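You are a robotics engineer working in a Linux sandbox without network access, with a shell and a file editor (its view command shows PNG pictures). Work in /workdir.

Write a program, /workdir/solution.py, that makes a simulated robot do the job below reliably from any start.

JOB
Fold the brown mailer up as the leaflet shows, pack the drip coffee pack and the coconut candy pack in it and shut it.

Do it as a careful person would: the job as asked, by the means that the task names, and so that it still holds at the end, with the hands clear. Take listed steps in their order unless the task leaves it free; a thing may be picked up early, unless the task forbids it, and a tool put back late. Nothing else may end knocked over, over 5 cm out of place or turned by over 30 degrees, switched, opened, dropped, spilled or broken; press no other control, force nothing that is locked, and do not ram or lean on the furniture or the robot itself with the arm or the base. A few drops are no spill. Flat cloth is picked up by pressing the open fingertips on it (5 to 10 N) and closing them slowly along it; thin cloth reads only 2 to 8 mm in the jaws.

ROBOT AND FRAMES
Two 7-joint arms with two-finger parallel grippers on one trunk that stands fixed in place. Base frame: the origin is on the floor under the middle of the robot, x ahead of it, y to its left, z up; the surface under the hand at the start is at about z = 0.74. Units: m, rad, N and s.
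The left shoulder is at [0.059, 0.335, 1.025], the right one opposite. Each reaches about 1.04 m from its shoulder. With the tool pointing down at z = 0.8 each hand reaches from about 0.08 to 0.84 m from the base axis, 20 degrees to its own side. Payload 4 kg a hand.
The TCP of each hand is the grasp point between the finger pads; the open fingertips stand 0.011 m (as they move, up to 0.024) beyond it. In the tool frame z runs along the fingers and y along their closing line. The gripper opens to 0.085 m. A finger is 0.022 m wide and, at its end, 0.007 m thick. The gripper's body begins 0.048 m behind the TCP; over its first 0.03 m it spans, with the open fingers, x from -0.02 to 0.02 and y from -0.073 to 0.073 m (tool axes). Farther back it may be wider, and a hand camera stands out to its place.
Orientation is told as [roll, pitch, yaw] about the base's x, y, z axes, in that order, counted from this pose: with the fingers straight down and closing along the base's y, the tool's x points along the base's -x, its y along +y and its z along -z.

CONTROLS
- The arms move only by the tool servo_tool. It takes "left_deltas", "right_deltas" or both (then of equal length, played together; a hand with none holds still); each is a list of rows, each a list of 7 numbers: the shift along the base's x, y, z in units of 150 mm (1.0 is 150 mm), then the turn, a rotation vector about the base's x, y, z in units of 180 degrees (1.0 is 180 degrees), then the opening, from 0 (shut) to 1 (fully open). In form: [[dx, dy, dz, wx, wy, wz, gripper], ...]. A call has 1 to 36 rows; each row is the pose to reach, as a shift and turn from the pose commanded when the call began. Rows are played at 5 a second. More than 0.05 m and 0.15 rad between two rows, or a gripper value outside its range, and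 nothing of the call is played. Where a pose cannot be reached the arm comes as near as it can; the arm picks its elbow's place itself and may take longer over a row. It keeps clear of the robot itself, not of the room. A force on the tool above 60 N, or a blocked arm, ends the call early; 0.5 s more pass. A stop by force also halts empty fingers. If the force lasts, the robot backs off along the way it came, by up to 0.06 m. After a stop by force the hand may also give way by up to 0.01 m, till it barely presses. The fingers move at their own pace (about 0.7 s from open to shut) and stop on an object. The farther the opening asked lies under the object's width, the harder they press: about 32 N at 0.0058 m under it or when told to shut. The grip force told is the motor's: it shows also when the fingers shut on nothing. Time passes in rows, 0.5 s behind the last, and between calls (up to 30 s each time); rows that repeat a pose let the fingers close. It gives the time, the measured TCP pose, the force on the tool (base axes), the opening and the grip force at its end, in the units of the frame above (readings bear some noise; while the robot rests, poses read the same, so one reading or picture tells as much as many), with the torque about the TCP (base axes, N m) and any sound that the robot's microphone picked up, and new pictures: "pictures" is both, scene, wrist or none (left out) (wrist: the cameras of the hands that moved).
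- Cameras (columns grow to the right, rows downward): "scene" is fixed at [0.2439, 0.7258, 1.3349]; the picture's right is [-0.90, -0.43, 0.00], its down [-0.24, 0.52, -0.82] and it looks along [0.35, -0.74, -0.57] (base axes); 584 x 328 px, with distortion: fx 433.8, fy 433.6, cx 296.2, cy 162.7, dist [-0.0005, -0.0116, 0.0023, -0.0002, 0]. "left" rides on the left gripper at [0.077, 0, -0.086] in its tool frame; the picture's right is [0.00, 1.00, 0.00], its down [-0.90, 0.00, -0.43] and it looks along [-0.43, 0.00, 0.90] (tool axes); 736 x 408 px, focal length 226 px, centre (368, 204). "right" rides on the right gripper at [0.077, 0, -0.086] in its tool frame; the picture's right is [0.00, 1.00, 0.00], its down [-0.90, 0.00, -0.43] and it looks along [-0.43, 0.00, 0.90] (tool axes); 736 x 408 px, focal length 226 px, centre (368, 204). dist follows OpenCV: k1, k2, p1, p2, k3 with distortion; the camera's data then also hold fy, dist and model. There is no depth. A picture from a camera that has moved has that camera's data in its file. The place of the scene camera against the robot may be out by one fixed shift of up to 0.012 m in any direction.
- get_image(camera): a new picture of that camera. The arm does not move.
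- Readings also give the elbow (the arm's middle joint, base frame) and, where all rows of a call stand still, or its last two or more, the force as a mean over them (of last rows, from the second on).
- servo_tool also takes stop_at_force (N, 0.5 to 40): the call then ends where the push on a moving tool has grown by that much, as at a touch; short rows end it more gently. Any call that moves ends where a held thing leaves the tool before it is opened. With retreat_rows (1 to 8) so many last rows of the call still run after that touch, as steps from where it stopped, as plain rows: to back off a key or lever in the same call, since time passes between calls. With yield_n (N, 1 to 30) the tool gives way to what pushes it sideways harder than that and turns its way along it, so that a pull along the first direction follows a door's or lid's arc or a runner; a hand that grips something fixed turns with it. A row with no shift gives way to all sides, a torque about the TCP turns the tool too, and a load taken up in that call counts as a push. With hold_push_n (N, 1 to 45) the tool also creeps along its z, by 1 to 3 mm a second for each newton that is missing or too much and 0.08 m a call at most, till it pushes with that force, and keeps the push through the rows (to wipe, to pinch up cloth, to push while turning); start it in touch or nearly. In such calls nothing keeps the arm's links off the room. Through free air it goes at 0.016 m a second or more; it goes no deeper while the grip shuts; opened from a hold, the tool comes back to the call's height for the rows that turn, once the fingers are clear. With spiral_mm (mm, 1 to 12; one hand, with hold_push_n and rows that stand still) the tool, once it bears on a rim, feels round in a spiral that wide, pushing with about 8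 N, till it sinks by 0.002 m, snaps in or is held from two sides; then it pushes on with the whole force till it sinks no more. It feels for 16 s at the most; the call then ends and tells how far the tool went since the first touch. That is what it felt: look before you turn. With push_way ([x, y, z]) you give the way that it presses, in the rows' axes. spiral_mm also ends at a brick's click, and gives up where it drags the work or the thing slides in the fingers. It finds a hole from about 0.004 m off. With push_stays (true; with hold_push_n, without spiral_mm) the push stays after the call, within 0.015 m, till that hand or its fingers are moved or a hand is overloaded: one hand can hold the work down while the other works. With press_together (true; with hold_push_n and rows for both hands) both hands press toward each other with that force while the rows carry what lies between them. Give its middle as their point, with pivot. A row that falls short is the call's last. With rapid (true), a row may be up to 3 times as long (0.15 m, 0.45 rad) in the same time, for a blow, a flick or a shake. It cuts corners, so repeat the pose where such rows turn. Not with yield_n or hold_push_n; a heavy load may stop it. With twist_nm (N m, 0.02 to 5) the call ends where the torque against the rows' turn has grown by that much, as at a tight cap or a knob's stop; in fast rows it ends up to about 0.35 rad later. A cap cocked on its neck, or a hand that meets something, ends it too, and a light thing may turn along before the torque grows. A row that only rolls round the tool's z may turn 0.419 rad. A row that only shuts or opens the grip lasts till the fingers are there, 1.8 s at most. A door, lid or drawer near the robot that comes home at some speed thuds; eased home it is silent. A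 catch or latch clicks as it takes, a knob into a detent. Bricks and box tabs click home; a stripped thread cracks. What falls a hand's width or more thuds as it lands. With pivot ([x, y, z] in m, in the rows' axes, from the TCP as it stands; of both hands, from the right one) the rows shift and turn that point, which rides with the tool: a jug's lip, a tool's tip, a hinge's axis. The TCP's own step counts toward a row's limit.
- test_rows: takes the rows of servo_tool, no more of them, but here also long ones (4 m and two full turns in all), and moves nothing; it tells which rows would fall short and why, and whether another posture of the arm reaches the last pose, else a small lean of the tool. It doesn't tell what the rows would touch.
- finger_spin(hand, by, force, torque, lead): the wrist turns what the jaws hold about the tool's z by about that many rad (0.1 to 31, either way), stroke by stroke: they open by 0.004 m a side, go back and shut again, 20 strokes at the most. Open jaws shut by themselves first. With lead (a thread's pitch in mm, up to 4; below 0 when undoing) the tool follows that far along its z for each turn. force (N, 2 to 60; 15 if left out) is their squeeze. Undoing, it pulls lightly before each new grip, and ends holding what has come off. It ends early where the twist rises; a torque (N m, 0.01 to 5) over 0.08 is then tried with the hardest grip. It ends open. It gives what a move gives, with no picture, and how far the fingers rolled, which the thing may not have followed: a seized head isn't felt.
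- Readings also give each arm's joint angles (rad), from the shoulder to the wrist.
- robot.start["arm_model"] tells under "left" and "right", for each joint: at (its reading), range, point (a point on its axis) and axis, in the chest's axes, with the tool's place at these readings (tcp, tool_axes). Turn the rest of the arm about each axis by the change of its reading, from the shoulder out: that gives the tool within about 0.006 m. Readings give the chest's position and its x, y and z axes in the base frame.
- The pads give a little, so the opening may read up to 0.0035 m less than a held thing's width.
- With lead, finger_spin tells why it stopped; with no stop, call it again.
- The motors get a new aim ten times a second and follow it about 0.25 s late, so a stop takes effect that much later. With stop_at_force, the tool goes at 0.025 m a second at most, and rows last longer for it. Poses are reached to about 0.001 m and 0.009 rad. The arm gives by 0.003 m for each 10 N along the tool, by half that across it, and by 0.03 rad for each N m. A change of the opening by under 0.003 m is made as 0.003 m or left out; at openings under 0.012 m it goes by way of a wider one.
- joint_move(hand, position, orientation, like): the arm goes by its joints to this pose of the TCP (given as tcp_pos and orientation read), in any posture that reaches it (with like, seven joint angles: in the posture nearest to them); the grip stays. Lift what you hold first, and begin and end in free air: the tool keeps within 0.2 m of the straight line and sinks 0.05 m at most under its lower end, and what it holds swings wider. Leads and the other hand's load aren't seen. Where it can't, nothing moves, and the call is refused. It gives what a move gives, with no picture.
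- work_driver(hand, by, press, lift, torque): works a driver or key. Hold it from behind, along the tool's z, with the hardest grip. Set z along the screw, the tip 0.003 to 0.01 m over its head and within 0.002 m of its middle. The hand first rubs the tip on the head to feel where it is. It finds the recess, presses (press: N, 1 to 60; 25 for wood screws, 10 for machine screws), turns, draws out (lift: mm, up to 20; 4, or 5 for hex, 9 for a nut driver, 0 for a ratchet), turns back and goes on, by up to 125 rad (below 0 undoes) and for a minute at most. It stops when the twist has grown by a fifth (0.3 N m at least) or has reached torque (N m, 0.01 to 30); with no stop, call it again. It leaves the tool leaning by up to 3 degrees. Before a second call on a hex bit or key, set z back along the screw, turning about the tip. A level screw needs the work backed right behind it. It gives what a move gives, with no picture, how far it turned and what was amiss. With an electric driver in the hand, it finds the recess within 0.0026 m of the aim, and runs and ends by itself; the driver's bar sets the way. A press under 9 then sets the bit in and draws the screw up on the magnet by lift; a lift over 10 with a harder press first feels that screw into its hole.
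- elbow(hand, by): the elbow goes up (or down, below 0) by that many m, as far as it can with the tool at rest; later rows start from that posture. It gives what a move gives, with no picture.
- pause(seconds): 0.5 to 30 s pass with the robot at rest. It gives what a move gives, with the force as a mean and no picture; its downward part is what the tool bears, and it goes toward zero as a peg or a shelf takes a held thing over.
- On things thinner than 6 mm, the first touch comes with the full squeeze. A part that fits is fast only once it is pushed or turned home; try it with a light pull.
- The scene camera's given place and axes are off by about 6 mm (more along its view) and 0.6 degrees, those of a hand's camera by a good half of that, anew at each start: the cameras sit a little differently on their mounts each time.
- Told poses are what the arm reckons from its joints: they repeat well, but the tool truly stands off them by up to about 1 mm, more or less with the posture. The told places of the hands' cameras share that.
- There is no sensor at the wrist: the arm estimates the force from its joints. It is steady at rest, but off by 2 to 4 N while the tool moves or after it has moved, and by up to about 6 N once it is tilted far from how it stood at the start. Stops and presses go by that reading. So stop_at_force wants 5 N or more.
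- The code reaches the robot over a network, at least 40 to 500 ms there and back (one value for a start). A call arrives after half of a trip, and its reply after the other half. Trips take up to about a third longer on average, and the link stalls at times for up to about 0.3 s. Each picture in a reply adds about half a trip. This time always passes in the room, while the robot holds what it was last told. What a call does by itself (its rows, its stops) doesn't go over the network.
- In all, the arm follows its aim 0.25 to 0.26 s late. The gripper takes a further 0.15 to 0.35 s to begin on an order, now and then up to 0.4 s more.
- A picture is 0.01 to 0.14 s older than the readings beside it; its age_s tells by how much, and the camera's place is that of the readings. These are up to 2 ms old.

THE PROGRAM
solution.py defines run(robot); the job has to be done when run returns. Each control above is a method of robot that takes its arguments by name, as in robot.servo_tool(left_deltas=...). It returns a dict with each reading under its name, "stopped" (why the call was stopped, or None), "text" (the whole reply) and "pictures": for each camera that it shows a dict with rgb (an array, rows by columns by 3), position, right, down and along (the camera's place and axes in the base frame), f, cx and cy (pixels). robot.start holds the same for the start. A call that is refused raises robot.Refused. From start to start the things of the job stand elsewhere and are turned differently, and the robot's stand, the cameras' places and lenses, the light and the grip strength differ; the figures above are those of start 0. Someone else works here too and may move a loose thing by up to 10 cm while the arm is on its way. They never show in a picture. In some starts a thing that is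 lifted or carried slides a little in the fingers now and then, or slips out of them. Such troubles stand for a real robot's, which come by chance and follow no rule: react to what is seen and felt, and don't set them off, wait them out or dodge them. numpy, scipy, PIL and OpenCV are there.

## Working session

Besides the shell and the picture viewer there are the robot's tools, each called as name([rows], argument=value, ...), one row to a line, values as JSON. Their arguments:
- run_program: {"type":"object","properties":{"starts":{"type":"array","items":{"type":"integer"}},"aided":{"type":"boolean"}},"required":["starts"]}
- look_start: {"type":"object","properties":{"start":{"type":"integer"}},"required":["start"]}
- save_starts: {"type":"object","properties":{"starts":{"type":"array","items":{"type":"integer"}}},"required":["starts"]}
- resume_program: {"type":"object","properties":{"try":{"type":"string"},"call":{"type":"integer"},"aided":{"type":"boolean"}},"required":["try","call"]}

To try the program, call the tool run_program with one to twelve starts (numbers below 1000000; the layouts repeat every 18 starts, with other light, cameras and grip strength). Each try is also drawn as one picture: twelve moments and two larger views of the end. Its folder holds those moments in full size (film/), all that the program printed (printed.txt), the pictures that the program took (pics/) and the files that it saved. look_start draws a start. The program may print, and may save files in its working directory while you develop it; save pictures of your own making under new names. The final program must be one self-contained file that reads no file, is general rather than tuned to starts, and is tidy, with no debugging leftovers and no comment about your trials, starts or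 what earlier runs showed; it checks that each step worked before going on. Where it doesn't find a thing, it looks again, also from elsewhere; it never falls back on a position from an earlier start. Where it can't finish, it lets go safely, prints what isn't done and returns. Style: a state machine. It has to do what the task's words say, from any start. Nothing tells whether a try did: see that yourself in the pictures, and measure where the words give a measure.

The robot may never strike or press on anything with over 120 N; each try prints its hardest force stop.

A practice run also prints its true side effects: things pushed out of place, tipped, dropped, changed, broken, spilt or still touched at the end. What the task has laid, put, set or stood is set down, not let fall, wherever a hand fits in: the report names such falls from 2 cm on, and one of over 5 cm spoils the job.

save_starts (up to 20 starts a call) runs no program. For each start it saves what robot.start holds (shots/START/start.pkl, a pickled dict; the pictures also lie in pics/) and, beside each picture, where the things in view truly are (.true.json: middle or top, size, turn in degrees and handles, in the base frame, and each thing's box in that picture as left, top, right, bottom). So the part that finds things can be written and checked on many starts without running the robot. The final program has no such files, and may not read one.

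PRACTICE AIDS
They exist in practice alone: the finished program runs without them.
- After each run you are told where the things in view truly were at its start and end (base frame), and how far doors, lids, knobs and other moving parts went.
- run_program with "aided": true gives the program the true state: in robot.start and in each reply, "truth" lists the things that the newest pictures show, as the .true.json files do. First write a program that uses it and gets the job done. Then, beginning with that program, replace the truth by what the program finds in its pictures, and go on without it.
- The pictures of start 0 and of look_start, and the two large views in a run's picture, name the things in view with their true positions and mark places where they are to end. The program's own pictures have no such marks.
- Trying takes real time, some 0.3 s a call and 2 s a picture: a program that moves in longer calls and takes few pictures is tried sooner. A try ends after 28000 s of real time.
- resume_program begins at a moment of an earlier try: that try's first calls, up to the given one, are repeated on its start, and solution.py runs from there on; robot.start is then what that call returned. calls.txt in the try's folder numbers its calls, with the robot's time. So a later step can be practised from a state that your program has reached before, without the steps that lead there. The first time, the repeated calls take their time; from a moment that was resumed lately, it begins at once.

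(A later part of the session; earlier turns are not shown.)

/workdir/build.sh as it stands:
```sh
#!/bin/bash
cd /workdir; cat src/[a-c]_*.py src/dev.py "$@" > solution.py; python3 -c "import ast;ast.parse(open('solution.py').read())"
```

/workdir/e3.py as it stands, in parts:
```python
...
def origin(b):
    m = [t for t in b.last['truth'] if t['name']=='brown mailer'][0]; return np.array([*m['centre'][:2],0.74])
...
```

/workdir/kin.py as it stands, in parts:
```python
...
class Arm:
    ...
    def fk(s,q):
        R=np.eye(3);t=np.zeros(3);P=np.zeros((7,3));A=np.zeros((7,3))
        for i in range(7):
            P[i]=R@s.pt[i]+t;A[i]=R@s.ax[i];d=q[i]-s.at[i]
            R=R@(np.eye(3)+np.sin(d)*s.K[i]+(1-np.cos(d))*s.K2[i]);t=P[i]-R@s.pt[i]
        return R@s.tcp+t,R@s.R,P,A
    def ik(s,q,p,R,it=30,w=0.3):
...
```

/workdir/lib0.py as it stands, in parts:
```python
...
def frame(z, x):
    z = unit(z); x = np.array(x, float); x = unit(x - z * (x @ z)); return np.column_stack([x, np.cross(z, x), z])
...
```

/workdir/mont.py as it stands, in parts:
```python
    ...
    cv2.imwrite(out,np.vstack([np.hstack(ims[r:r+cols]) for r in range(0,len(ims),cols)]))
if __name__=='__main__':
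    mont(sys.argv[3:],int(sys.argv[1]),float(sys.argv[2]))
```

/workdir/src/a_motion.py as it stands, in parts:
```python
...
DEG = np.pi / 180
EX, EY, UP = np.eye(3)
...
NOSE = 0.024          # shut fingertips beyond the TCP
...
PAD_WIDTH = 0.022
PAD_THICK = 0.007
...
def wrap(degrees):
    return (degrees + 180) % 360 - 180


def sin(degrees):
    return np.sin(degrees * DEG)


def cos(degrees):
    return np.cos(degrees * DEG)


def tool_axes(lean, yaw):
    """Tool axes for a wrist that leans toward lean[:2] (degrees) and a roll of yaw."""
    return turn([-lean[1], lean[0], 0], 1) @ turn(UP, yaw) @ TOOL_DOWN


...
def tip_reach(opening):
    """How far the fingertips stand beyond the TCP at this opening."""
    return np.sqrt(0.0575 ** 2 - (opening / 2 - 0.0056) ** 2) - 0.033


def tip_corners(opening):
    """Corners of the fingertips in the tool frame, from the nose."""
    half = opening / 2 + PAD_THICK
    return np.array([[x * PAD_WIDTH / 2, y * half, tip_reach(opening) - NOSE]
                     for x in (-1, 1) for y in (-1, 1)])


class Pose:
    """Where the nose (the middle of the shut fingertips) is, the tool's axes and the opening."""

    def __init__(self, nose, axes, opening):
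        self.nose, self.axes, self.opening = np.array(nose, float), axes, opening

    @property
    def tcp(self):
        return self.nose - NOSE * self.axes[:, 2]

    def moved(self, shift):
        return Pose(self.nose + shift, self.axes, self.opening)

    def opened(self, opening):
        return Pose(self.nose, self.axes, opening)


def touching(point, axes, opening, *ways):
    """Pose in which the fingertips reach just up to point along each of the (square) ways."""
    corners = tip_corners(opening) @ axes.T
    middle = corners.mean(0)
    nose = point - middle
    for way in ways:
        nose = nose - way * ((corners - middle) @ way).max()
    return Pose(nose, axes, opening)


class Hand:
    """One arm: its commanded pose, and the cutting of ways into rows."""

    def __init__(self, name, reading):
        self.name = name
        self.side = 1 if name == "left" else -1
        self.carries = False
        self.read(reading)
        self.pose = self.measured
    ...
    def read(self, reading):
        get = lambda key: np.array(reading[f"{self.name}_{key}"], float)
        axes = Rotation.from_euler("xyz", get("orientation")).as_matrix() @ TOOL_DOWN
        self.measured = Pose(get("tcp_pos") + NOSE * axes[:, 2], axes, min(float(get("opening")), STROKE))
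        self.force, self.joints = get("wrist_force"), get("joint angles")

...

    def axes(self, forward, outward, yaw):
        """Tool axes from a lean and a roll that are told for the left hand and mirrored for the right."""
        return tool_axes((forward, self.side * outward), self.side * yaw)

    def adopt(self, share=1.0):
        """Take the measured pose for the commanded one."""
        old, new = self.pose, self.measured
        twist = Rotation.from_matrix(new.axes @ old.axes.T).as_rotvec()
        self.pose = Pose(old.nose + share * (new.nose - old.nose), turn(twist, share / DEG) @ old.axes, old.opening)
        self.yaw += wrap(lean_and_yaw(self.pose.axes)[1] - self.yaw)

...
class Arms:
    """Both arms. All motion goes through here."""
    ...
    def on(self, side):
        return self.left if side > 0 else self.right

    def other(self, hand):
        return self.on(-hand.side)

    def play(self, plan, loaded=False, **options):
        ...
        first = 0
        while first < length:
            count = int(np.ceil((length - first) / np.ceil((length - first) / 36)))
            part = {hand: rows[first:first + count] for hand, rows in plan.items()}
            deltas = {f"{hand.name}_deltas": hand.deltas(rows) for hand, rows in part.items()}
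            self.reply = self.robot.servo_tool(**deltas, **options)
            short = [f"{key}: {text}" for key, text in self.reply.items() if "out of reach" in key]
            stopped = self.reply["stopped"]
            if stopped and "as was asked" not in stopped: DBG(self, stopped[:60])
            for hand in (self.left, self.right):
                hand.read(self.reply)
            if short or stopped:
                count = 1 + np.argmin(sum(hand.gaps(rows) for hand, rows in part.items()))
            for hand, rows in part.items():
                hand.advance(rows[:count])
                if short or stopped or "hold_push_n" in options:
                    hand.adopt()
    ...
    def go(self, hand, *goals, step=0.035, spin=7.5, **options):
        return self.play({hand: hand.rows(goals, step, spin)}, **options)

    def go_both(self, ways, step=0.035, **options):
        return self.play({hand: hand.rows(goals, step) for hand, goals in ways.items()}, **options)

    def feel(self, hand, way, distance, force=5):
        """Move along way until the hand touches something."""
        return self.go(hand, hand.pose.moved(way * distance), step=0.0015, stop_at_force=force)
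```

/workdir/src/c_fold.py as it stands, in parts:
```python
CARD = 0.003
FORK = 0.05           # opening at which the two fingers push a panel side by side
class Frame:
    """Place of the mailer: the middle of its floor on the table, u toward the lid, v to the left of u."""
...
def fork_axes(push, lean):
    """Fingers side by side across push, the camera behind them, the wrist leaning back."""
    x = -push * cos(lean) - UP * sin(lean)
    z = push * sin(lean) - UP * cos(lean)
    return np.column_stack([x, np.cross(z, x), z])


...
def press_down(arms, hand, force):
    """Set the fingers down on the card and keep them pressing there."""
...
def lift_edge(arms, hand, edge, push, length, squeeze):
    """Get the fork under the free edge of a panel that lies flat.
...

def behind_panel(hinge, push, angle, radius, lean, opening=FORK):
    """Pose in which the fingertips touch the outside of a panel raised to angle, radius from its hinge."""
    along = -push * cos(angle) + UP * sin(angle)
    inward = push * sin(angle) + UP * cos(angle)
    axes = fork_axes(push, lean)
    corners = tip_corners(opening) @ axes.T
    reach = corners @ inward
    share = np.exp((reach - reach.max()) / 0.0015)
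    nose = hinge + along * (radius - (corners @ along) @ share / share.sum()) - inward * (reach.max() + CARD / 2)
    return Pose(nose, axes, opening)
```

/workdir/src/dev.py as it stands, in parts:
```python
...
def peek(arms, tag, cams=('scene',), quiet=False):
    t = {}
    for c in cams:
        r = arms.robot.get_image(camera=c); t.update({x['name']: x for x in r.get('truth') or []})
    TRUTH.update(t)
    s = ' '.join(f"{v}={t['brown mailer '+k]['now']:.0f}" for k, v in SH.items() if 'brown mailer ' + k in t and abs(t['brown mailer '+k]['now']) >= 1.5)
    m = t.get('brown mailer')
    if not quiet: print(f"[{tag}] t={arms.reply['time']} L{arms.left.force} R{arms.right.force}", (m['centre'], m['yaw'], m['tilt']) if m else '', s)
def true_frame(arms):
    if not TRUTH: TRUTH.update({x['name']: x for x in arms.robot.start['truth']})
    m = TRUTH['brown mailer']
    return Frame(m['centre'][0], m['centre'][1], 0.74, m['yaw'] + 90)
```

run_program(starts=[14], aided=true)

```text
start 14: the program ran to its end; ended at 159 s after 64 calls; force stops 0; side effects: none; picture: runs/020_start14/film.png
truly, at the start (base frame, m): brown mailer middle [0.57, 0.0, 0.741], turned -5.0 degrees; drip coffee pack middle [0.733, 0.417, 0.749], turned 97.0 degrees; brown mailer inside top [0.571, 0.004, 0.743], turned -5.0 degrees; coconut candy pack middle [0.597, -0.249, 0.749], turned -33.0 degrees; brown mailer tuck flap middle [0.595, 0.271, 0.741], turned to -0.0 degrees (shut 90.0, open 0.0); brown mailer left lid wing middle [0.477, 0.195, 0.741], turned to 0.0 degrees (shut 90.0, open 0.0); brown mailer lid middle [0.587, 0.183, 0.741], turned to -0.0 degrees (shut 90.0, open 0.0); brown mailer right lid wing middle [0.697, 0.174, 0.741], turned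 to 0.0 degrees (shut 90.0, open 0.0); brown mailer back wall middle [0.579, 0.093, 0.741], turned to -0.0 degrees (shut 90.0, open 0.0); brown mailer left back ear middle [0.457, 0.102, 0.741], turned to 0.0 degrees (shut 90.0, open 0.0); brown mailer left front ear middle [0.44, -0.08, 0.741], turned to -0.0 degrees (shut 90.0, open 0.0); brown mailer front wall middle [0.562, -0.093, 0.741], turned to 0.0 degrees (shut 90.0, open 0.0); brown mailer right back ear middle [0.701, 0.08, 0.741], turned to 0.0 degrees (shut 90.0, open 0.0); brown mailer left outer wall middle [0.441, 0.012, 0.741], turned to -0.0 degrees (shut 90.0, open 0.0); brown mailer left wall top middle [0.406, 0.015, 0.741], turned to 0.0 degrees (shut 90.0, open 0.0); brown mailer left inner wall middle [0.372, 0.018, 0.741], turned to 0.0 degrees (shut 90.0, open 0.0)
truly, at the end (base frame, m): brown mailer middle [0.572, 0.008, 0.742], turned -8.0 degrees; drip coffee pack middle [0.733, 0.417, 0.749], turned 97.0 degrees; brown mailer inside top [0.572, 0.012, 0.743], turned -8.0 degrees; coconut candy pack middle [0.597, -0.249, 0.749], turned -33.0 degrees; brown mailer tuck flap middle [0.589, 0.139, 0.94], turned to -0.5 degrees (shut 90.0, open 0.0); brown mailer front wall middle [0.563, -0.058, 0.772], turned to 81.3 degrees (shut 90.0, open 0.0); brown mailer lid middle [0.585, 0.105, 0.858], turned to -9.9 degrees (shut 90.0, open 0.0); brown mailer right front ear middle [0.684, -0.078, 0.771], turned to -8.9 degrees (shut 90.0, open 0.0); brown mailer left front ear middle [0.442, -0.045, 0.771], turned to -8.9 degrees (shut 90.0, open 0.0); brown mailer left lid wing middle [0.476, 0.12, 0.859], turned to -0.0 degrees (shut 90.0, open 0.0); brown mailer right lid wing middle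 [0.694, 0.091, 0.859], turned to -0.0 degrees (shut 90.0, open 0.0); brown mailer back wall middle [0.581, 0.076, 0.772], turned to 77.5 degrees (shut 90.0, open 0.0); brown mailer right outer wall middle [0.701, -0.009, 0.742], turned to -0.0 degrees (shut 90.0, open 0.0); brown mailer left outer wall middle [0.443, 0.025, 0.742], turned to 0.0 degrees (shut 90.0, open 0.0); brown mailer right wall top middle [0.735, -0.014, 0.742], turned to 0.0 degrees (shut 90.0, open 0.0); brown mailer left back ear middle [0.463, 0.102, 0.769], turned to -23.8 degrees (shut 90.0, open 0.0)
truly, parts that move: brown mailer tuck flap turns from 90 (shut) to 0 (open) degrees: -0 at the start, -0.5 to 3 on the way, -0.5 at the end; brown mailer left lid wing turns from 90 (shut) to 0 (open) degrees: 0 at the start, 0 to 0 on the way, -0 at the end; brown mailer lid turns from 90 (shut) to 0 (open) degrees: -0 at the start, -28.1 to 10.8 on the way, -9.9 at the end; brown mailer right lid wing turns from 90 (shut) to 0 (open) degrees: 0 at the start, 0 to 0 on the way, -0 at the end; brown mailer back wall turns from 90 (shut) to 0 (open) degrees: -0 at the start, -0 to 153.1 on the way, 77.5 at the end; brown mailer left back ear turns from 90 (shut) to 0 (open) degrees: 0 at the start, -50.7 to 0 on the way, -23.8 at the end; brown mailer left front ear turns from 90 (shut) to 0 (open) degrees: -0 at the start, -22.7 to 1.3 on the way, -8.9 at the end; brown mailer front wall turns from 90 (shut) to 0 (open) degrees: 0 at the start, 0 to 145.2 on the way, 81.3 at the end
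, -5.0, 71) Lo=2 Ro=4 Rfe=-3 F=71 B=13 lid=11 T=3
[down] t=39.0 L[0.2 0.5 0.5] R[-2.  -0.9 23.5] ([0.571, -0.005, 0.767], -6.0, 24) Lo=4 Ro=4 F=24 lid=2 T=2
  [stopped in row 6 (right hand): the held thing left the tool;] L [0.2 0.5 0.5] R [-2.  -0.9 23.5]
[unheld] t=43.5 L[0.4 0.2 0.4] R[ 0.4  1.3 -1.5] ([0.57, -0.006, 0.767], -6.0, 24) F=26 T=2
[lowered] t=46.2 L[-1.3 -0.2  1.8] R[ 0.3  1.2 -1.4] ([0.571, -0.002, 0.75], -6.0, 8) F=26 T=2
[held] t=53.4 L[-1.1 -0.2  0.8] R[-5.3 -0.9 23.6] ([0.571, -0.002, 0.741], -6.0, 0) F=26 B=8 lid=7 T=2
[up] t=59.0 L[0.  0.1 1.2] R[-5.6 -1.3 25.6] ([0.571, -0.002, 0.741], -6.0, 0) F=26 B=113 lid=9 T=3
[down] t=63.7 L[ 0.2 -1.4  1.1] R[-5.5 -1.1 25.4] ([0.571, -0.001, 0.741], -6.0, 0) F=26 B=53
[max] t=73.1 L[-2.9 11.5 16.8] R[-5.1 -1.1 24.7] ([0.571, -0.001, 0.741], -6.0, 0) Lbe=-51 Rbe=-51 F=26 B=153 lid=-28
  [stopped in row 6 (left hand): the held thing left the tool; ] L [-2.9 11.5 16.8] R [-5.1 -1.1 24.7]
[rel] t=78.4 L[-0.6 -3.   0.1] R[-5.4 -0.9 25.3] ([0.571, -0.001, 0.741], -6.0, 0) Lbe=-26 Rbe=-26 F=26 B=80 lid=-10
  [stopped in row 3 (right hand): the held thing left the tool;] L [-0.2  0.2  1.2] R [-5.2 -0.9 25.3]
[held] t=103.0 L[-5.8  5.  23.6] R[-0.5  1.9  0.2] ([0.57, -0.002, 0.741], -6.0, 0) Lbe=-26 Rbe=-26 F=26 B=80 lid=-10
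[in] t=105.3 L[-6.1  5.3 25.2] R[-1.4  0.9  1. ] ([0.57, -0.002, 0.741], -6.0, 0) Lbe=-26 Rbe=-26 F=29 B=80 lid=-10
[135] t=109.2 L[-3.9  8.8 22.4] R[ -5.5 -17.1   1.7] ([0.573, 0.001, 0.741], -6.0, 0) Lbe=-26 Rbe=-26 F=122 B=79 lid=-10
[rel] t=112.9 L[-2.5  6.6 24.6] R[-2.7  1.8  0.3] ([0.573, 0.001, 0.741], -6.0, 0) Lbe=-26 Rbe=-26 F=65 B=79 lid=-10
[135+20s] t=116.2 L[-4.2  9.4 25.5] R[ -6.8 -18.5   5.4] ([0.574, 0.002, 0.741], -6.0, 0) Lbe=-26 Rbe=-26 F=124 B=79 lid=-10
  [stopped in row 4 (right hand): the held thing left the tool;] L [-4.2  9.4 25.5] R [ -6.8 -18.5   5.4]
[rel] t=141.3 L[-1.6  7.3 23.7] R[-1.8  0.3 -0.1] ([0.574, 0.001, 0.741], -6.0, 0) Lbe=-26 Rbe=-26 F=74 B=79 lid=-10
[max] t=147.7 L[ 2.4 12.6 25. ] R[ -4.8 -15.7  11. ] ([0.578, 0.006, 0.741], -8.0, 0) Lfe=-23 Lbe=-26 Rfe=-23 Rbe=-25 F=145 B=78 lid=-10
  [stopped in row 3 (right hand): the held thing left the tool;] L [ 2.4 12.6 25. ] R [ -4.8 -15.7  11. ]
[rel] t=152.5 L[ 3.  11.  24.6] R[-0.3  1.7 -0.8] ([0.577, 0.005, 0.741], -8.0, 0) Lfe=-9 Lbe=-26 Rfe=-9 Rbe=-25 F=134 B=78 lid=-10
[end] t=158.7 L[ 1.4 -0.2 -1.2] R[ 0.2  1.1 -0.4] ([0.572, 0.008, 0.742], -8.0, 0) Lfe=-9 Lbe=-24 Rfe=-9 F=81 B=78 lid=-10
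```

```bash
cd /workdir
cat kin.py
```

```text
import numpy as np
from scipy.spatial.transform import Rotation as Rot
def skew(a): return np.array([[0,-a[2],a[1]],[a[2],0,-a[0]],[-a[1],a[0],0]])
def logR(R):
    v=np.array([R[2,1]-R[1,2],R[0,2]-R[2,0],R[1,0]-R[0,1]])/2; s=np.linalg.norm(v); c=(np.trace(R)-1)/2
    if c<-0.9: return Rot.from_matrix(R).as_rotvec()
    return v if s<1e-9 else v*np.arctan2(s,c)/s
class Arm:
    def __init__(s,m,chest):
        s.at=np.array(m['at']);s.lim=np.array(m['range']);s.pt=np.array(m['point'])+chest
        s.ax=np.array(m['axis']);s.ax/=np.linalg.norm(s.ax,axis=1)[:,None]
        s.K=[skew(a) for a in s.ax];s.K2=[k@k for k in s.K]
        s.tcp=np.array(m['tcp'])+chest;s.R=Rot.from_matrix(np.array(m['tool_axes']).T).as_matrix()
    def fk(s,q):
        R=np.eye(3);t=np.zeros(3);P=np.zeros((7,3));A=np.zeros((7,3))
        for i in range(7):
            P[i]=R@s.pt[i]+t;A[i]=R@s.ax[i];d=q[i]-s.at[i]
            R=R@(np.eye(3)+np.sin(d)*s.K[i]+(1-np.cos(d))*s.K2[i]);t=P[i]-R@s.pt[i]
        return R@s.tcp+t,R@s.R,P,A
    def ik(s,q,p,R,it=30,w=0.3):
        q=np.array(q,float)
        for _ in range(it):
            p0,Q,P,A=s.fk(q);e=np.r_[p-p0,w*logR(R@Q.T)]
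            if np.linalg.norm(e)<2e-4:break
            J=np.vstack([np.cross(A,p0-P).T,w*A.T])
            for _ in range(3):
                dq=J.T@np.linalg.solve(J@J.T+1e-4*np.eye(6),e)
                hit=((q+dq<s.lim[:,0])|(q+dq>s.lim[:,1]))&((q<=s.lim[:,0]+1e-6)|(q>=s.lim[:,1]-1e-6))
                if not hit.any():break
                J[:,hit]=0
            q=np.clip(q+dq*min(1,0.3/max(abs(dq).max(),1e-9)),s.lim[:,0],s.lim[:,1])
        return q,np.linalg.norm(e)
```

```bash
cd /workdir && cat > dry.py <<'EOF'
"""Kinematic stand-in for the robot: reach, joint limits, hand-hand distance. usage: dry.py start [x y heading]"""
import sys, pickle, json, runpy, numpy as np
from scipy.spatial.transform import Rotation as Rot
from scipy.spatial import cKDTree
from kin import Arm
TD = np.diag([-1., 1, -1])
def boxpts(x0, x1, y0, y1, z0, z1, d=0.012):
    g = [np.linspace(a, b, max(2, int((b - a) / d) + 1)) for a, b in ((x0, x1), (y0, y1), (z0, z1))]
    return np.array(np.meshgrid(*g)).reshape(3, -1).T
def cyl(r, z0, z1):
    a = np.linspace(0, 2 * np.pi, 16, endpoint=False)
    return np.array([[r * np.cos(t), r * np.sin(t), z] for t in a for z in np.arange(z0, z1, .015)])
BODY = np.vstack([cyl(.0375, -.18, -.097), cyl(.047, -.31, -.18), boxpts(-.055, -.032, -.025, .025, -.125, -.082), boxpts(.062, .098, -.018, .018, -.116, -.08), boxpts(.035, .078, -.045, .045, -.18, -.125)])
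def fingers(o):
    tip = np.sqrt(.0575 ** 2 - (o / 2 - .0056) ** 2) - .033; out = []
    for z in np.linspace(-.075, tip, 12):
        y = np.interp(z, [-.075, -.068, tip - .05, tip - .006, tip - .005, tip], [.06, .062 + o * .13, o / 2 * .8 + .03, o / 2 + .013, o / 2 + .007, o / 2 + .007])
        x = np.interp(z, [-.075, tip - .06, tip - .03, tip], [.02, .02, .014, .011])
        out += [[sx * x, sy * yy, z] for sx in (-1, 1) for sy in (-1, 1) for yy in (y, max(o / 2, y - .02))]
    return np.array(out)
class Robot:
    class Refused(Exception): pass
    def __init__(s, n, verbose=True):
        s.start = pickle.load(open(f'/workdir/shots/{n}/start.pkl', 'rb')); s.verbose = verbose
        s.arm = {h: Arm(s.start['arm_model'][h], np.array(s.start['chest position'])) for h in ('left', 'right')}
        s.q = {h: np.array(s.start[f'{h}_joint angles']) for h in s.arm}; s.o = {h: .085 for h in s.arm}
        s.cmd = {h: s.arm[h].fk(s.q[h])[:2] for h in s.arm}; s.t = 0; s.reset()
        s.start = {**s.start, **s.reading()}
    def reset(s): s.stat = dict(err=0, margin=9, which='', gap=9, low=9, stand=9, j6=9)
    def report(s, tag):
        t = s.stat
        if s.verbose: print(f"{tag:14s} t={s.t:5.0f} err={t['err']*1000:.0f} margin={t['margin']:.2f}{t['which']} j6={t['j6']:.2f} gap={t['gap']*1000:.0f} low={t['low']*1000:.0f} stand={t['stand']*1000:.0f}")
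        s.reset(); return t
    def reading(s):
        r = dict(time=round(s.t, 1), stopped=None, text='', pictures={})
        for h in s.arm:
            p, R = s.cmd[h]
            r.update({f'{h}_tcp_pos': p, f'{h}_orientation': Rot.from_matrix(R @ TD).as_euler('xyz'), f'{h}_opening': s.o[h], f'{h}_wrist_force': np.zeros(3), f'{h}_joint angles': s.q[h], f'{h}_grasp_force': 0})
        return r
    def check(s):
        pts = {}; t = s.stat; caps = {}
        for h in s.arm:
            p, R, P, A = s.arm[h].fk(s.q[h]); body = BODY @ R.T + p
            pts[h] = np.vstack([body, fingers(s.o[h]) @ R.T + p])
            caps[h] = np.vstack([np.linspace(P[1], P[3], 8), np.linspace(P[3], P[5], 10)])
            t['low'] = min(t['low'], body[:, 2].min() - .74)
            c = np.vstack([caps[h][6:], p - R[:, 2] * .25]); d = np.hypot(np.maximum(c[:, 0] - .17, 0), np.maximum(c[:, 2] - .9, 0)) - .05
            t['stand'] = min(t['stand'], d.min())
            m = np.minimum(s.q[h] - s.arm[h].lim[:, 0], s.arm[h].lim[:, 1] - s.q[h])
            if m.min() < t['margin']: t['margin'] = m.min(); t['which'] = f'({h[0]}{m.argmin()+1})'
            t['j6'] = min(t['j6'], abs(s.q[h][5]))
        L, Rr = cKDTree(pts['left']), cKDTree(pts['right'])
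        g = min(L.query(pts['right'])[0].min(), L.query(caps['right'])[0].min() - .05, Rr.query(caps['left'])[0].min() - .05, cKDTree(caps['left']).query(caps['right'])[0].min() - .1)
        t['gap'] = min(t['gap'], g)
    def servo_tool(s, left_deltas=None, right_deltas=None, stop_at_force=None, **kw):
        D = {h: np.array(d) for h, d in (('left', left_deltas), ('right', right_deltas)) if d is not None}
        base = dict(s.cmd); n = len(next(iter(D.values()))); assert n <= 36
        for h, d in D.items():
            full = np.vstack([np.zeros(7), d])
            assert np.linalg.norm(np.diff(full[:, :3], axis=0), axis=1).max() * .15 <= .05, 'long row'
            r = Rot.from_rotvec(full[:, 3:6] * np.pi); assert (r[1:] * r[:-1].inv()).magnitude().max() <= .15, 'wide turn'
        for i in range((n + 1) // 2 if stop_at_force else n):
            for h, d in D.items():
                s.cmd[h] = (base[h][0] + d[i, :3] * .15, Rot.from_rotvec(d[i, 3:6] * np.pi).as_matrix() @ base[h][1]); s.o[h] = d[i, 6] * .085
                s.q[h], e = s.arm[h].ik(s.q[h], *s.cmd[h]); s.stat['err'] = max(s.stat['err'], e)
            s.check(); s.t += .2
        s.t += .8; r = s.reading()
        if stop_at_force: r['stopped'] = 'as was asked'
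        return r
    def pause(s, seconds): s.t += seconds; return s.reading()
    def get_image(s, camera): return s.reading()
if __name__ == '__main__':
    g = runpy.run_path('solution.py'); G = g['run'].__globals__
    robot = Robot(int(sys.argv[1]))
    x, y, hd = map(float, sys.argv[2:5])
    G['TRUTH']['brown mailer'] = dict(centre=[x, y, .741], yaw=hd - 90)
    G['peek'] = lambda arms, tag, *a, **k: robot.report(tag); G['DBG'] = lambda *a: None; G['DRY'] = True
    g['run'](robot)
EOF
python3 - <<'EOF'
s=open('src/a_motion.py').read()
a=s.index("def tip_corners"); b=s.index("class Pose")
s=s[:a]+'''def tip_corners(opening, fingers=(-1, 1)):
    """Corners of the fingertips in the tool frame, from the nose."""
    outline = ((0, 0), (PAD_THICK, 0), (0.013, -0.006))
    return np.array([[x * PAD_WIDTH / 2, finger * (opening / 2 + y), tip_reach(opening) - NOSE + z]
                     for x in (-1, 1) for finger in fingers for y, z in outline])


'''+s[b:]
a=s.index("def touching"); b=s.index("class Hand")
s=s[:a]+'''def facing(camera, lean=(0, 0, 0)):
    """Tool axes with the camera on that side and the wrist leaning that way (degrees)."""
    return tool_axes(lean, np.arctan2(-camera[1], -camera[0]) / DEG)


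def touching(point, way, axes, opening, fingers=(-1, 1)):
    """Pose in which the fingertips, coming along way, just touch point."""
    corners = tip_corners(opening, fingers) @ axes.T
    reach = corners @ way
    share = np.exp((reach - reach.max()) / 0.0015)
    contact = share @ corners / share.sum()
    return Pose(point - contact - way * (reach.max() - contact @ way), axes, opening)


'''+s[b:]
a=s.index("    def axes(self, forward"); b=s.index("    def adopt(")
s=s[:a]+s[b:]
s=s.replace("""    def feel(self""","""    def stay(self, seconds):
        self.reply = self.robot.pause(seconds=seconds)
        for hand in (self.left, self.right):
            hand.read(self.reply)

    def feel(self""")
open('src/a_motion.py','w').write(s)

s=open('src/c_fold.py').read()
a=s.index("def behind_panel")
s=s[:a]+'''def behind_panel(hinge, push, angle, radius, axes, opening=FORK, fingers=(-1, 1)):
    """Pose in which the fingertips touch the outside of a panel raised to angle, radius from its hinge."""
    along = -push * cos(angle) + UP * sin(angle)
    inward = push * sin(angle) + UP * cos(angle)
    return touching(hinge + along * radius - inward * CARD / 2, inward, axes, opening, fingers)


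def raise_back_wall(arms, box):
    pusher = arms.on(box.u[1])
    holder = arms.other(pusher)
    push = -box.u
    fork = fork_axes(push, 48)
    hold = lambda u, w=0.008: touching(box.at(u, 0, CARD + w), -UP, fork_axes(-push, 40), 0.05)
    above = Pose(box.at(0.32, 0, 0.1), fork_axes(push, 0), FORK)
    high = Pose(box.at(-0.18, 0, 0.2), fork_axes(-push, 0), 0.05)
    arms.go_both({holder: [high, hold(-0.08, 0.06), hold(-0.08)], pusher: [above.moved(0.1 * UP), above]})
    press_down(arms, holder, 25)
    hinge = lift_edge(arms, pusher, box.at(0.300, 0), push, 0.3615, 0.002); peek(arms, 'lifted')
    swing = [behind_panel(hinge, push, a, np.interp(a, (8, 45), (0.348, 0.334)), fork) for a in (8, 15, 25, 35, 45, 55, 65, 75, 85)]
    arms.go(pusher, *swing, loaded=True); peek(arms, 'up')
    arms.go(pusher, *swing[-2:1:-1], step=0.04)
    arms.go(holder, holder.pose.moved(0.025 * UP), hold(-0.07, 0.035), step=0.008)
    arms.go(pusher, *swing[1::-1], step=0.025); peek(arms, 'lowered')
    arms.go(holder, hold(-0.048, 0.03), hold(-0.048), step=0.01)
    press_down(arms, holder, 25); peek(arms, 'held')
    hinge = hinge + 0.123 * box.u
    swing = [behind_panel(hinge, push, a, np.interp(a, (12, 60), (0.225, 0.212)), fork) for a in (12, 20, *range(30, 121, 15))]
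    arms.go(pusher, *swing, step=0.03, loaded=True); peek(arms, 'up')
    arms.go(pusher, *swing[-2:1:-1], behind_panel(hinge, push, 8, 0.21, fork), step=0.04)
    arc = lambda angles: [behind_panel(hinge, push, a, 0.047, fork_axes(push, min(48, 180 - a))) for a in angles]
    arms.go(pusher, *arc([35]), step=0.02, loaded=True)
    arms.go(pusher, *arc(range(45, 140, 10)), step=0.012, loaded=True)
    arms.go(pusher, *arc((145, 156)), step=0.003, loaded=True)
    arms.stay(15); peek(arms, 'max')
    arms.go(pusher, *arc(range(145, 60, -15)), step=0.012); peek(arms, 'rel')
    back = pusher.pose.moved(-0.07 * push)
    arms.go(pusher, back, back.moved(-0.04 * push + 0.1 * UP))
    arms.go(holder, holder.pose.moved(0.04 * UP), holder.pose.moved(0.07 * UP + 0.08 * push))


def raise_front_wall(arms, box):
    holder = arms.on(box.u[1])
    pusher = arms.other(holder)
    push = box.u
    near = box.v if box.v[0] < 0 else -box.v
    hinge = box.at(-0.0615, 0, CARD / 2) - 0.02 * near
    fork = fork_axes(push, 45)
    ready = behind_panel(hinge, push, 14, 0.085, fork)
    arms.go(pusher, ready.moved(0.06 * UP - 0.02 * push), ready)
    axes = facing(-push, 35 * near - 8 * push)
    hold = touching(box.at(0.018, 0, CARD + 0.008) + 0.03 * near, -UP, axes, 0)
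    beside = Pose(box.at(0.16, 0, 0.31), facing(-push), 0)
    over = Pose(box.at(0.005, 0, 0.31), facing(-push), 0)
    arms.go(holder, Pose(beside.nose + 0.04 * push, holder.pose.axes, 0), beside, over, hold.moved(-0.12 * axes[:, 2]), hold)
    press_down(arms, holder, 25); peek(arms, 'held')
    arc = lambda angles: [behind_panel(hinge, push, a, 0.05, fork) for a in angles]
    arms.go(pusher, *arc(range(22, 140, 10)), step=0.012, loaded=True); peek(arms, '132')
    arms.go(pusher, *arc((142, 153)), step=0.003, loaded=True)
    arms.stay(15); peek(arms, 'max')
    arms.go(pusher, *arc(range(145, 60, -15)), step=0.012); peek(arms, 'rel')
    back = pusher.pose.moved(-0.05 * push)
    arms.go(pusher, back, back.moved(-0.04 * push + 0.1 * UP))
    arms.go(holder, hold.moved(-0.12 * axes[:, 2]), over, Pose(over.nose + 0.3 * push, over.axes, 0)); peek(arms, 'end')


def carry_by_front_wall(arms, hand, box, goal):
    """Take the standing front wall between the fingers and slide the mailer to goal."""
    side = np.sign(box.v[0]) if abs(box.v[0]) > 0.5 else 1
    grip = lambda frame, w, opening: Pose(frame.at(-0.0625, 0, w), facing(side * frame.v), opening)
    arms.go(hand, grip(box, 0.17, 0.04).moved(-0.05 * box.u), grip(box, 0.1, 0.04), grip(box, 0.025, 0.04))
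    arms.go(hand, *[grip(box, 0.025, 0)] * 4, loaded=True); peek(arms, 'gripped')
    swing = wrap(goal.heading - box.heading)
    steps = [Frame(*(box.origin + t * (goal.origin - box.origin)), box.heading + t * swing) for t in np.linspace(0, 1, 9)[1:]]
    arms.go(hand, *[grip(frame, 0.025, 0) for frame in steps], step=0.015, spin=4, loaded=True); peek(arms, 'turned')
    arms.go(hand, *[grip(goal, 0.025, 0.03)] * 4, grip(goal, 0.14, 0.03)); peek(arms, 'let go')


def hold_floor(arms, box, side):
    """The hand of that side of the mailer pins its floor, leaning out of the other's way."""
    out = side * box.v
    hand = arms.on(out[1])
    axes = facing(out, 22 * out)
    hold = touching(box.at(-0.012, 0.03 * side, CARD + 0.008), -UP, axes, 0)
    arms.go(hand, aside(box, side, axes), hold.moved(-0.11 * axes[:, 2] - 0.01 * box.u), hold.moved(-0.02 * axes[:, 2]), hold)
    press_down(arms, hand, 22)
    return hand


def aside(box, side, axes, opening=0):
    """A pose high beside the mailer in which the hand can turn freely."""
    return Pose(box.at(-0.05, 0.24 * side, 0.19), axes, opening)


def let_go(arms, hand, box, side):
    pose = hand.pose
    arms.go(hand, pose.moved(-0.03 * pose.axes[:, 2]), pose.moved(-0.12 * pose.axes[:, 2] - 0.01 * box.u), aside(box, side, pose.axes))


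def fold_ears(arms, box, side):
    out = side * box.v
    hand = arms.on(out[1])
    for end in (1, -1):
        hinge, inward = box.at(0.0625 * end, 0.095 * side), -end * box.u
        axes = facing(-box.u, 50 * out - (15 if end > 0 else 0) * box.u)

        def at(angle, radius):
            pose = touching(hinge + radius * (out * cos(angle) + inward * sin(angle)),
                            inward * cos(angle) - out * sin(angle), axes, 0)
            return pose.moved(UP * (box.origin[2] + 0.016 - pose.nose[2]) - (inward * cos(angle) - out * sin(angle)) * CARD / 2)

        sweep = [at(a, np.interp(a, (-35, 0, 50, 90), (0.054, 0.048, 0.048, 0.04))) for a in range(-35, 151, 15)]
        outside = sweep[0].moved(0.07 * out + 0.01 * UP)
        if end > 0:
            arms.go(hand, aside(box, side, axes), Pose(box.at(0, 0.24 * side, 0.06), axes, 0))
        arms.go(hand, outside, sweep[0])
        arms.go(hand, *sweep, step=0.012, loaded=True)
        arms.stay(5); peek(arms, 'ear', ('scene', arms.other(hand).name))
        arms.go(hand, *sweep[-2:-7:-1], sweep[-7].moved(0.07 * out + 0.01 * UP), step=0.015); peek(arms, 'rel', ('scene', arms.other(hand).name))
    arms.go(hand, aside(box, side, hand.pose.axes))
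EOF_MARK
'''.replace("EOF_MARK\n","")
open('src/c_fold.py','w').write(s)
EOF
cat >> src/dev.py <<'EOF'
DRY = False
EOF
cat > t1.py <<'EOF'
def run(robot):
    arms = Arms(robot); box = true_frame(arms)
    raise_back_wall(arms, box)
    raise_front_wall(arms, true_frame(arms))
    box = true_frame(arms); goal = Frame(0.53, 0, 0.74, 180)
    hand = arms.on(-box.u[1])
    carry_by_front_wall(arms, hand, box, goal)
    box = goal if DRY else true_frame(arms)
    arms.go(hand, aside(box, -hand.side, hand.pose.axes))
    for side in (1, -1):
        holder = hold_floor(arms, box, -side); peek(arms, 'hold')
        fold_ears(arms, box, side)
        let_go(arms, holder, box, -side); peek(arms, 'side done')
EOF
./build.sh t1.py && python3 dry.py 14 .57 0 85
```

```text
lifted         t=   26 err=0 margin=0.60(l6) j6=0.53 gap=305 low=21 stand=270
up             t=   30 err=0 margin=0.80(l6) j6=0.57 gap=195 low=21 stand=268
lowered        t=   37 err=0 margin=0.80(l6) j6=0.57 gap=208 low=21 stand=268
held           t=   43 err=0 margin=0.84(r4) j6=0.54 gap=310 low=21 stand=268
up             t=   47 err=0 margin=0.85(r4) j6=0.54 gap=57 low=21 stand=267
max            t=   74 err=0 margin=0.85(r4) j6=0.54 gap=42 low=11 stand=263
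rel            t=   77 err=0 margin=0.85(r4) j6=0.54 gap=46 low=21 stand=299
held           t=   97 err=0 margin=0.20(l6) j6=0.54 gap=96 low=11 stand=167
132            t=  101 err=0 margin=0.66(l4) j6=0.64 gap=28 low=10 stand=167
max            t=  118 err=0 margin=0.66(l4) j6=0.61 gap=15 low=35 stand=167
rel            t=  121 err=0 margin=0.66(l4) j6=0.62 gap=17 low=39 stand=167
end            t=  128 err=0 margin=0.21(l6) j6=0.73 gap=58 low=42 stand=167
gripped        t=  135 err=0 margin=0.37(l6) j6=0.91 gap=220 low=129 stand=333
turned         t=  140 err=0 margin=0.37(l6) j6=0.92 gap=163 low=129 stand=306
let go         t=  143 err=0 margin=0.37(l6) j6=1.13 gap=145 low=129 stand=306
hold           t=  157 err=0 margin=0.37(l6) j6=0.55 gap=169 low=63 stand=334
ear            t=  173 err=0 margin=0.52(r6) j6=0.55 gap=74 low=44 stand=268
rel            t=  177 err=0 margin=0.93(l4) j6=0.55 gap=80 low=44 stand=277
ear            t=  189 err=0 margin=0.83(r4) j6=0.54 gap=74 low=59 stand=266
rel            t=  192 err=0 margin=0.83(r4) j6=0.54 gap=81 low=63 stand=272
side done      t=  197 err=0 margin=0.87(r6) j6=0.55 gap=218 low=63 stand=284
hold           t=  206 err=0 margin=0.86(r6) j6=0.58 gap=246 low=63 stand=333
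ear            t=  223 err=0 margin=0.56(l6) j6=0.58 gap=74 low=44 stand=248
rel            t=  226 err=0 margin=0.93(r4) j6=0.58 gap=80 low=44 stand=246
ear            t=  238 err=0 margin=0.83(l4) j6=0.49 gap=74 low=59 stand=240
rel            t=  241 err=0 margin=0.83(l4) j6=0.49 gap=81 low=63 stand=241
side done      t=  246 err=0 margin=0.86(r6) j6=0.58 gap=218 low=63 stand=253
```

run_program(starts=[14], aided=true)

```text
start 14: the program ran to its end; ended at 297 s after 107 calls; force stops 0; side effects: none; picture: runs/021_start14/film.png
truly, at the start (base frame, m): brown mailer middle [0.57, 0.0, 0.741], turned -5.0 degrees; drip coffee pack middle [0.733, 0.417, 0.749], turned 97.0 degrees; brown mailer inside top [0.571, 0.004, 0.743], turned -5.0 degrees; coconut candy pack middle [0.597, -0.249, 0.749], turned -33.0 degrees; brown mailer tuck flap middle [0.595, 0.271, 0.741], turned to -0.0 degrees (shut 90.0, open 0.0); brown mailer left lid wing middle [0.477, 0.195, 0.741], turned to 0.0 degrees (shut 90.0, open 0.0); brown mailer lid middle [0.587, 0.183, 0.741], turned to -0.0 degrees (shut 90.0, open 0.0); brown mailer right lid wing middle [0.697, 0.174, 0.741], turned to 0.0 degrees (shut 90.0, open 0.0); brown mailer back wall middle [0.579, 0.093, 0.741], turned to -0.0 degrees (shut 90.0, open 0.0); brown mailer left back ear middle [0.457, 0.102, 0.741], turned to 0.0 degrees (shut 90.0, open 0.0); brown mailer left front ear middle [0.44, -0.08, 0.741], turned to -0.0 degrees (shut 90.0, open 0.0); brown mailer front wall middle [0.562, -0.093, 0.741], turned to 0.0 degrees (shut 90.0, open 0.0); brown mailer right back ear middle [0.701, 0.08, 0.741], turned to 0.0 degrees (shut 90.0, open 0.0); brown mailer left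 outer wall middle [0.441, 0.012, 0.741], turned to -0.0 degrees (shut 90.0, open 0.0); brown mailer left wall top middle [0.406, 0.015, 0.741], turned to 0.0 degrees (shut 90.0, open 0.0); brown mailer left inner wall middle [0.372, 0.018, 0.741], turned to 0.0 degrees (shut 90.0, open 0.0)
truly, at the end (base frame, m): brown mailer middle [0.531, -0.001, 0.741], turned 90.0 degrees; brown mailer inside top [0.527, -0.001, 0.743], turned 90.0 degrees; coconut candy pack middle [0.628, -0.257, 0.749], turned -35.0 degrees; brown mailer left lid wing middle [0.447, -0.111, 0.863], turned to -0.0 degrees (shut 90.0, open 0.0); brown mailer left inner wall middle [0.529, -0.2, 0.742], turned to -0.0 degrees (shut 90.0, open 0.0); brown mailer left wall top middle [0.53, -0.166, 0.742], turned to -0.0 degrees (shut 90.0, open 0.0); brown mailer left front ear middle [0.569, -0.099, 0.775], turned to 84.0 degrees (shut 90.0, open 0.0); brown mailer right front ear middle [0.57, 0.097, 0.775], turned to 83.0 degrees (shut 90.0, open 0.0); brown mailer left outer wall middle [0.53, -0.131, 0.742], turned to 0.1 degrees (shut 90.0, open 0.0); brown mailer left back ear middle [0.49, -0.1, 0.776], turned to 81.3 degrees (shut 90.0, open 0.0); brown mailer right outer wall middle [0.531, 0.129, 0.742], turned to 0.0 degrees (shut 90.0, open 0.0); brown mailer right back ear middle [0.491, 0.097, 0.776], turned to 83.4 degrees (shut 90.0, open 0.0); brown mailer tuck flap middle [0.432, -0.001, 0.949], turned to -1.0 degrees (shut 90.0, open 0.0); brown mailer lid middle [0.447, -0.001, 0.863], turned to -0.0 degrees (shut 90.0, open 0.0); brown mailer front wall middle [0.597, -0.002, 0.772], turned to 81.5 degrees (shut 90.0, open 0.0); brown mailer back wall middle [0.463,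 -0.001, 0.773], turned to 79.9 degrees (shut 90.0, open 0.0)
truly, parts that move: brown mailer tuck flap turns from 90 (shut) to 0 (open) degrees: -0 at the start, -1 to 3.1 on the way, -1 at the end; brown mailer left lid wing turns from 90 (shut) to 0 (open) degrees: 0 at the start, 0 to 0 on the way, -0 at the end; brown mailer lid turns from 90 (shut) to 0 (open) degrees: -0 at the start, -14.2 to 10.5 on the way, -0 at the end; brown mailer right lid wing turns from 90 (shut) to 0 (open) degrees: 0 at the start, 0 to 0 on the way, 0 at the end; brown mailer back wall turns from 90 (shut) to 0 (open) degrees: -0 at the start, -0 to 145.2 on the way, 79.9 at the end; brown mailer left back ear turns from 90 (shut) to 0 (open) degrees: 0 at the start, -24.7 to 139.9 on the way, 81.3 at the end; brown mailer left front ear turns from 90 (shut) to 0 (open) degrees: -0 at the start, -22.7 to 143 on the way, 84 at the end; brown mailer front wall turns from 90 (shut) to 0 (open) degrees: 0 at the start, 0 to 144.5 on the way, 81.5 at the end
eld thing left the tool;] L [-0.2 -0.7  0.4] R [-3.3 -1.  25.4]
[held] t=114.2 L[-4.9  4.9 25. ] R[-2.   2.7  0.2] ([0.57, -0.002, 0.741], -5.0, 0) Lbe=-11 Rbe=-11 F=27 B=85
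[132] t=118.5 L[-4.7  4.8 25. ] R[ 0.  -2.3  1.5] ([0.57, -0.002, 0.741], -5.0, 0) Lbe=-11 Rbe=-11 F=129 B=85
[max] t=137.7 L[-3.9  5.1 24.8] R[-2.4 -7.7  3.3] ([0.571, -0.002, 0.741], -5.0, 0) Lfe=-23 Lbe=-11 Rfe=-23 Rbe=-11 F=144 B=85
[rel] t=141.4 L[-4.   5.  24.7] R[-1.4 -0.1  0. ] ([0.571, -0.002, 0.741], -5.0, 0) Lfe=-10 Lbe=-11 Rfe=-10 Rbe=-11 F=86 B=85
[end] t=150.9 L[ 0.5 -1.5  0.2] R[-2.1  1.4  1.4] ([0.565, -0.001, 0.741], -5.0, 0) Lfe=-10 Rfe=-10 F=86 B=85
[gripped] t=158.9 L[ 0.3 -1.1 -0.3] R[0.  1.1 1.9] ([0.565, -0.002, 0.742], -5.0, 0) Lfe=-10 Lbe=-11 Rfe=-10 Rbe=-11 F=90 B=84
[turned] t=165.2 L[ 0.2 -1.3  0. ] R[-0.6  0.4  2. ] ([0.531, -0.001, 0.742], 90.0, 0) Lfe=-10 Lbe=-11 Rfe=-10 Rbe=-11 F=90 B=83
[let go] t=169.5 L[ 0.6 -1.   0. ] R[-1.8 -0.8  0.6] ([0.531, -0.001, 0.741], 90.0, 0) Lfe=-10 Lbe=-11 Rfe=-10 Rbe=-11 F=86 B=82
[hold] t=185.8 L[-4.4  2.4 23.4] R[-1.7  0.3  0.6] ([0.531, -0.001, 0.741], 90.0, 0) Lfe=-10 Lbe=-11 Rfe=-10 Rbe=-11 F=86 B=82
[ear] t=204.3 L[-3.6  1.7 21.7] R[0.3 0.1 0.1] ([0.531, -0.001, 0.741], 90.0, 0) Lfe=-10 Lbe=139 Rfe=-10 Rbe=-11 F=86 B=82
[rel] t=208.8 L[-3.3  1.9 21.7] R[-1.2  1.7 -0.4] ([0.531, -0.001, 0.741], 90.0, 0) Lfe=-10 Lbe=81 Rfe=-10 Rbe=-11 F=86 B=81
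[ear] t=223.7 L[-3.2  1.3 21.3] R[-0.8  0.3  0.7] ([0.531, -0.001, 0.741], 90.0, 0) Lfe=143 Lbe=81 Rfe=-10 Rbe=-11 F=84 B=81
[rel] t=228.2 L[-3.2  1.6 21.7] R[-1.2  2.8  0.4] ([0.531, -0.001, 0.741], 90.0, 0) Lfe=84 Lbe=81 Rfe=-10 Rbe=-11 F=83 B=81
[side done] t=234.6 L[-0.1 -2.2 -0.9] R[-1.5  0.3 -0.7] ([0.531, 0.0, 0.741], 90.0, 0) Lfe=84 Lbe=81 Rfe=-10 Rbe=-11
[hold] t=246.0 L[ 0.3 -1.9 -0.8] R[-7.4 -2.8 22.1] ([0.531, 0.0, 0.741], 90.0, 0) Lfe=84 Lbe=81 Rfe=-10 Rbe=-11 F=83 B=81
[ear] t=264.2 L[3.  0.4 0.7] R[-7.2 -2.5 21.9] ([0.531, 0.0, 0.741], 90.0, 0) Lfe=84 Lbe=81 Rfe=-10 Rbe=142 F=83 B=81
[rel] t=269.4 L[-0.2 -1.2  0.5] R[-7.  -2.6 22. ] ([0.531, 0.0, 0.741], 90.0, 0) Lfe=84 Lbe=81 Rfe=-10 Rbe=83 F=83 B=80
[ear] t=284.9 L[-2.6 -0.1  0.3] R[-6.6 -2.4 21.8] ([0.531, 0.0, 0.741], 90.0, 0) Lfe=84 Lbe=81 Rfe=141 Rbe=83 F=82 B=80
[rel] t=289.6 L[-1.1 -1.3 -0.2] R[-6.7 -2.3 21.8] ([0.531, 0.0, 0.741], 90.0, 0) Lfe=84 Lbe=81 Rfe=83 Rbe=83 F=82 B=80
[side done] t=296.6 L[ 0.2 -0.4  0.4] R[-1.  -0.3  0. ] ([0.531, -0.001, 0.741], 90.0, 0) Lfe=84 Lbe=81 Rfe=83 Rbe=83 F=82 B=80
```

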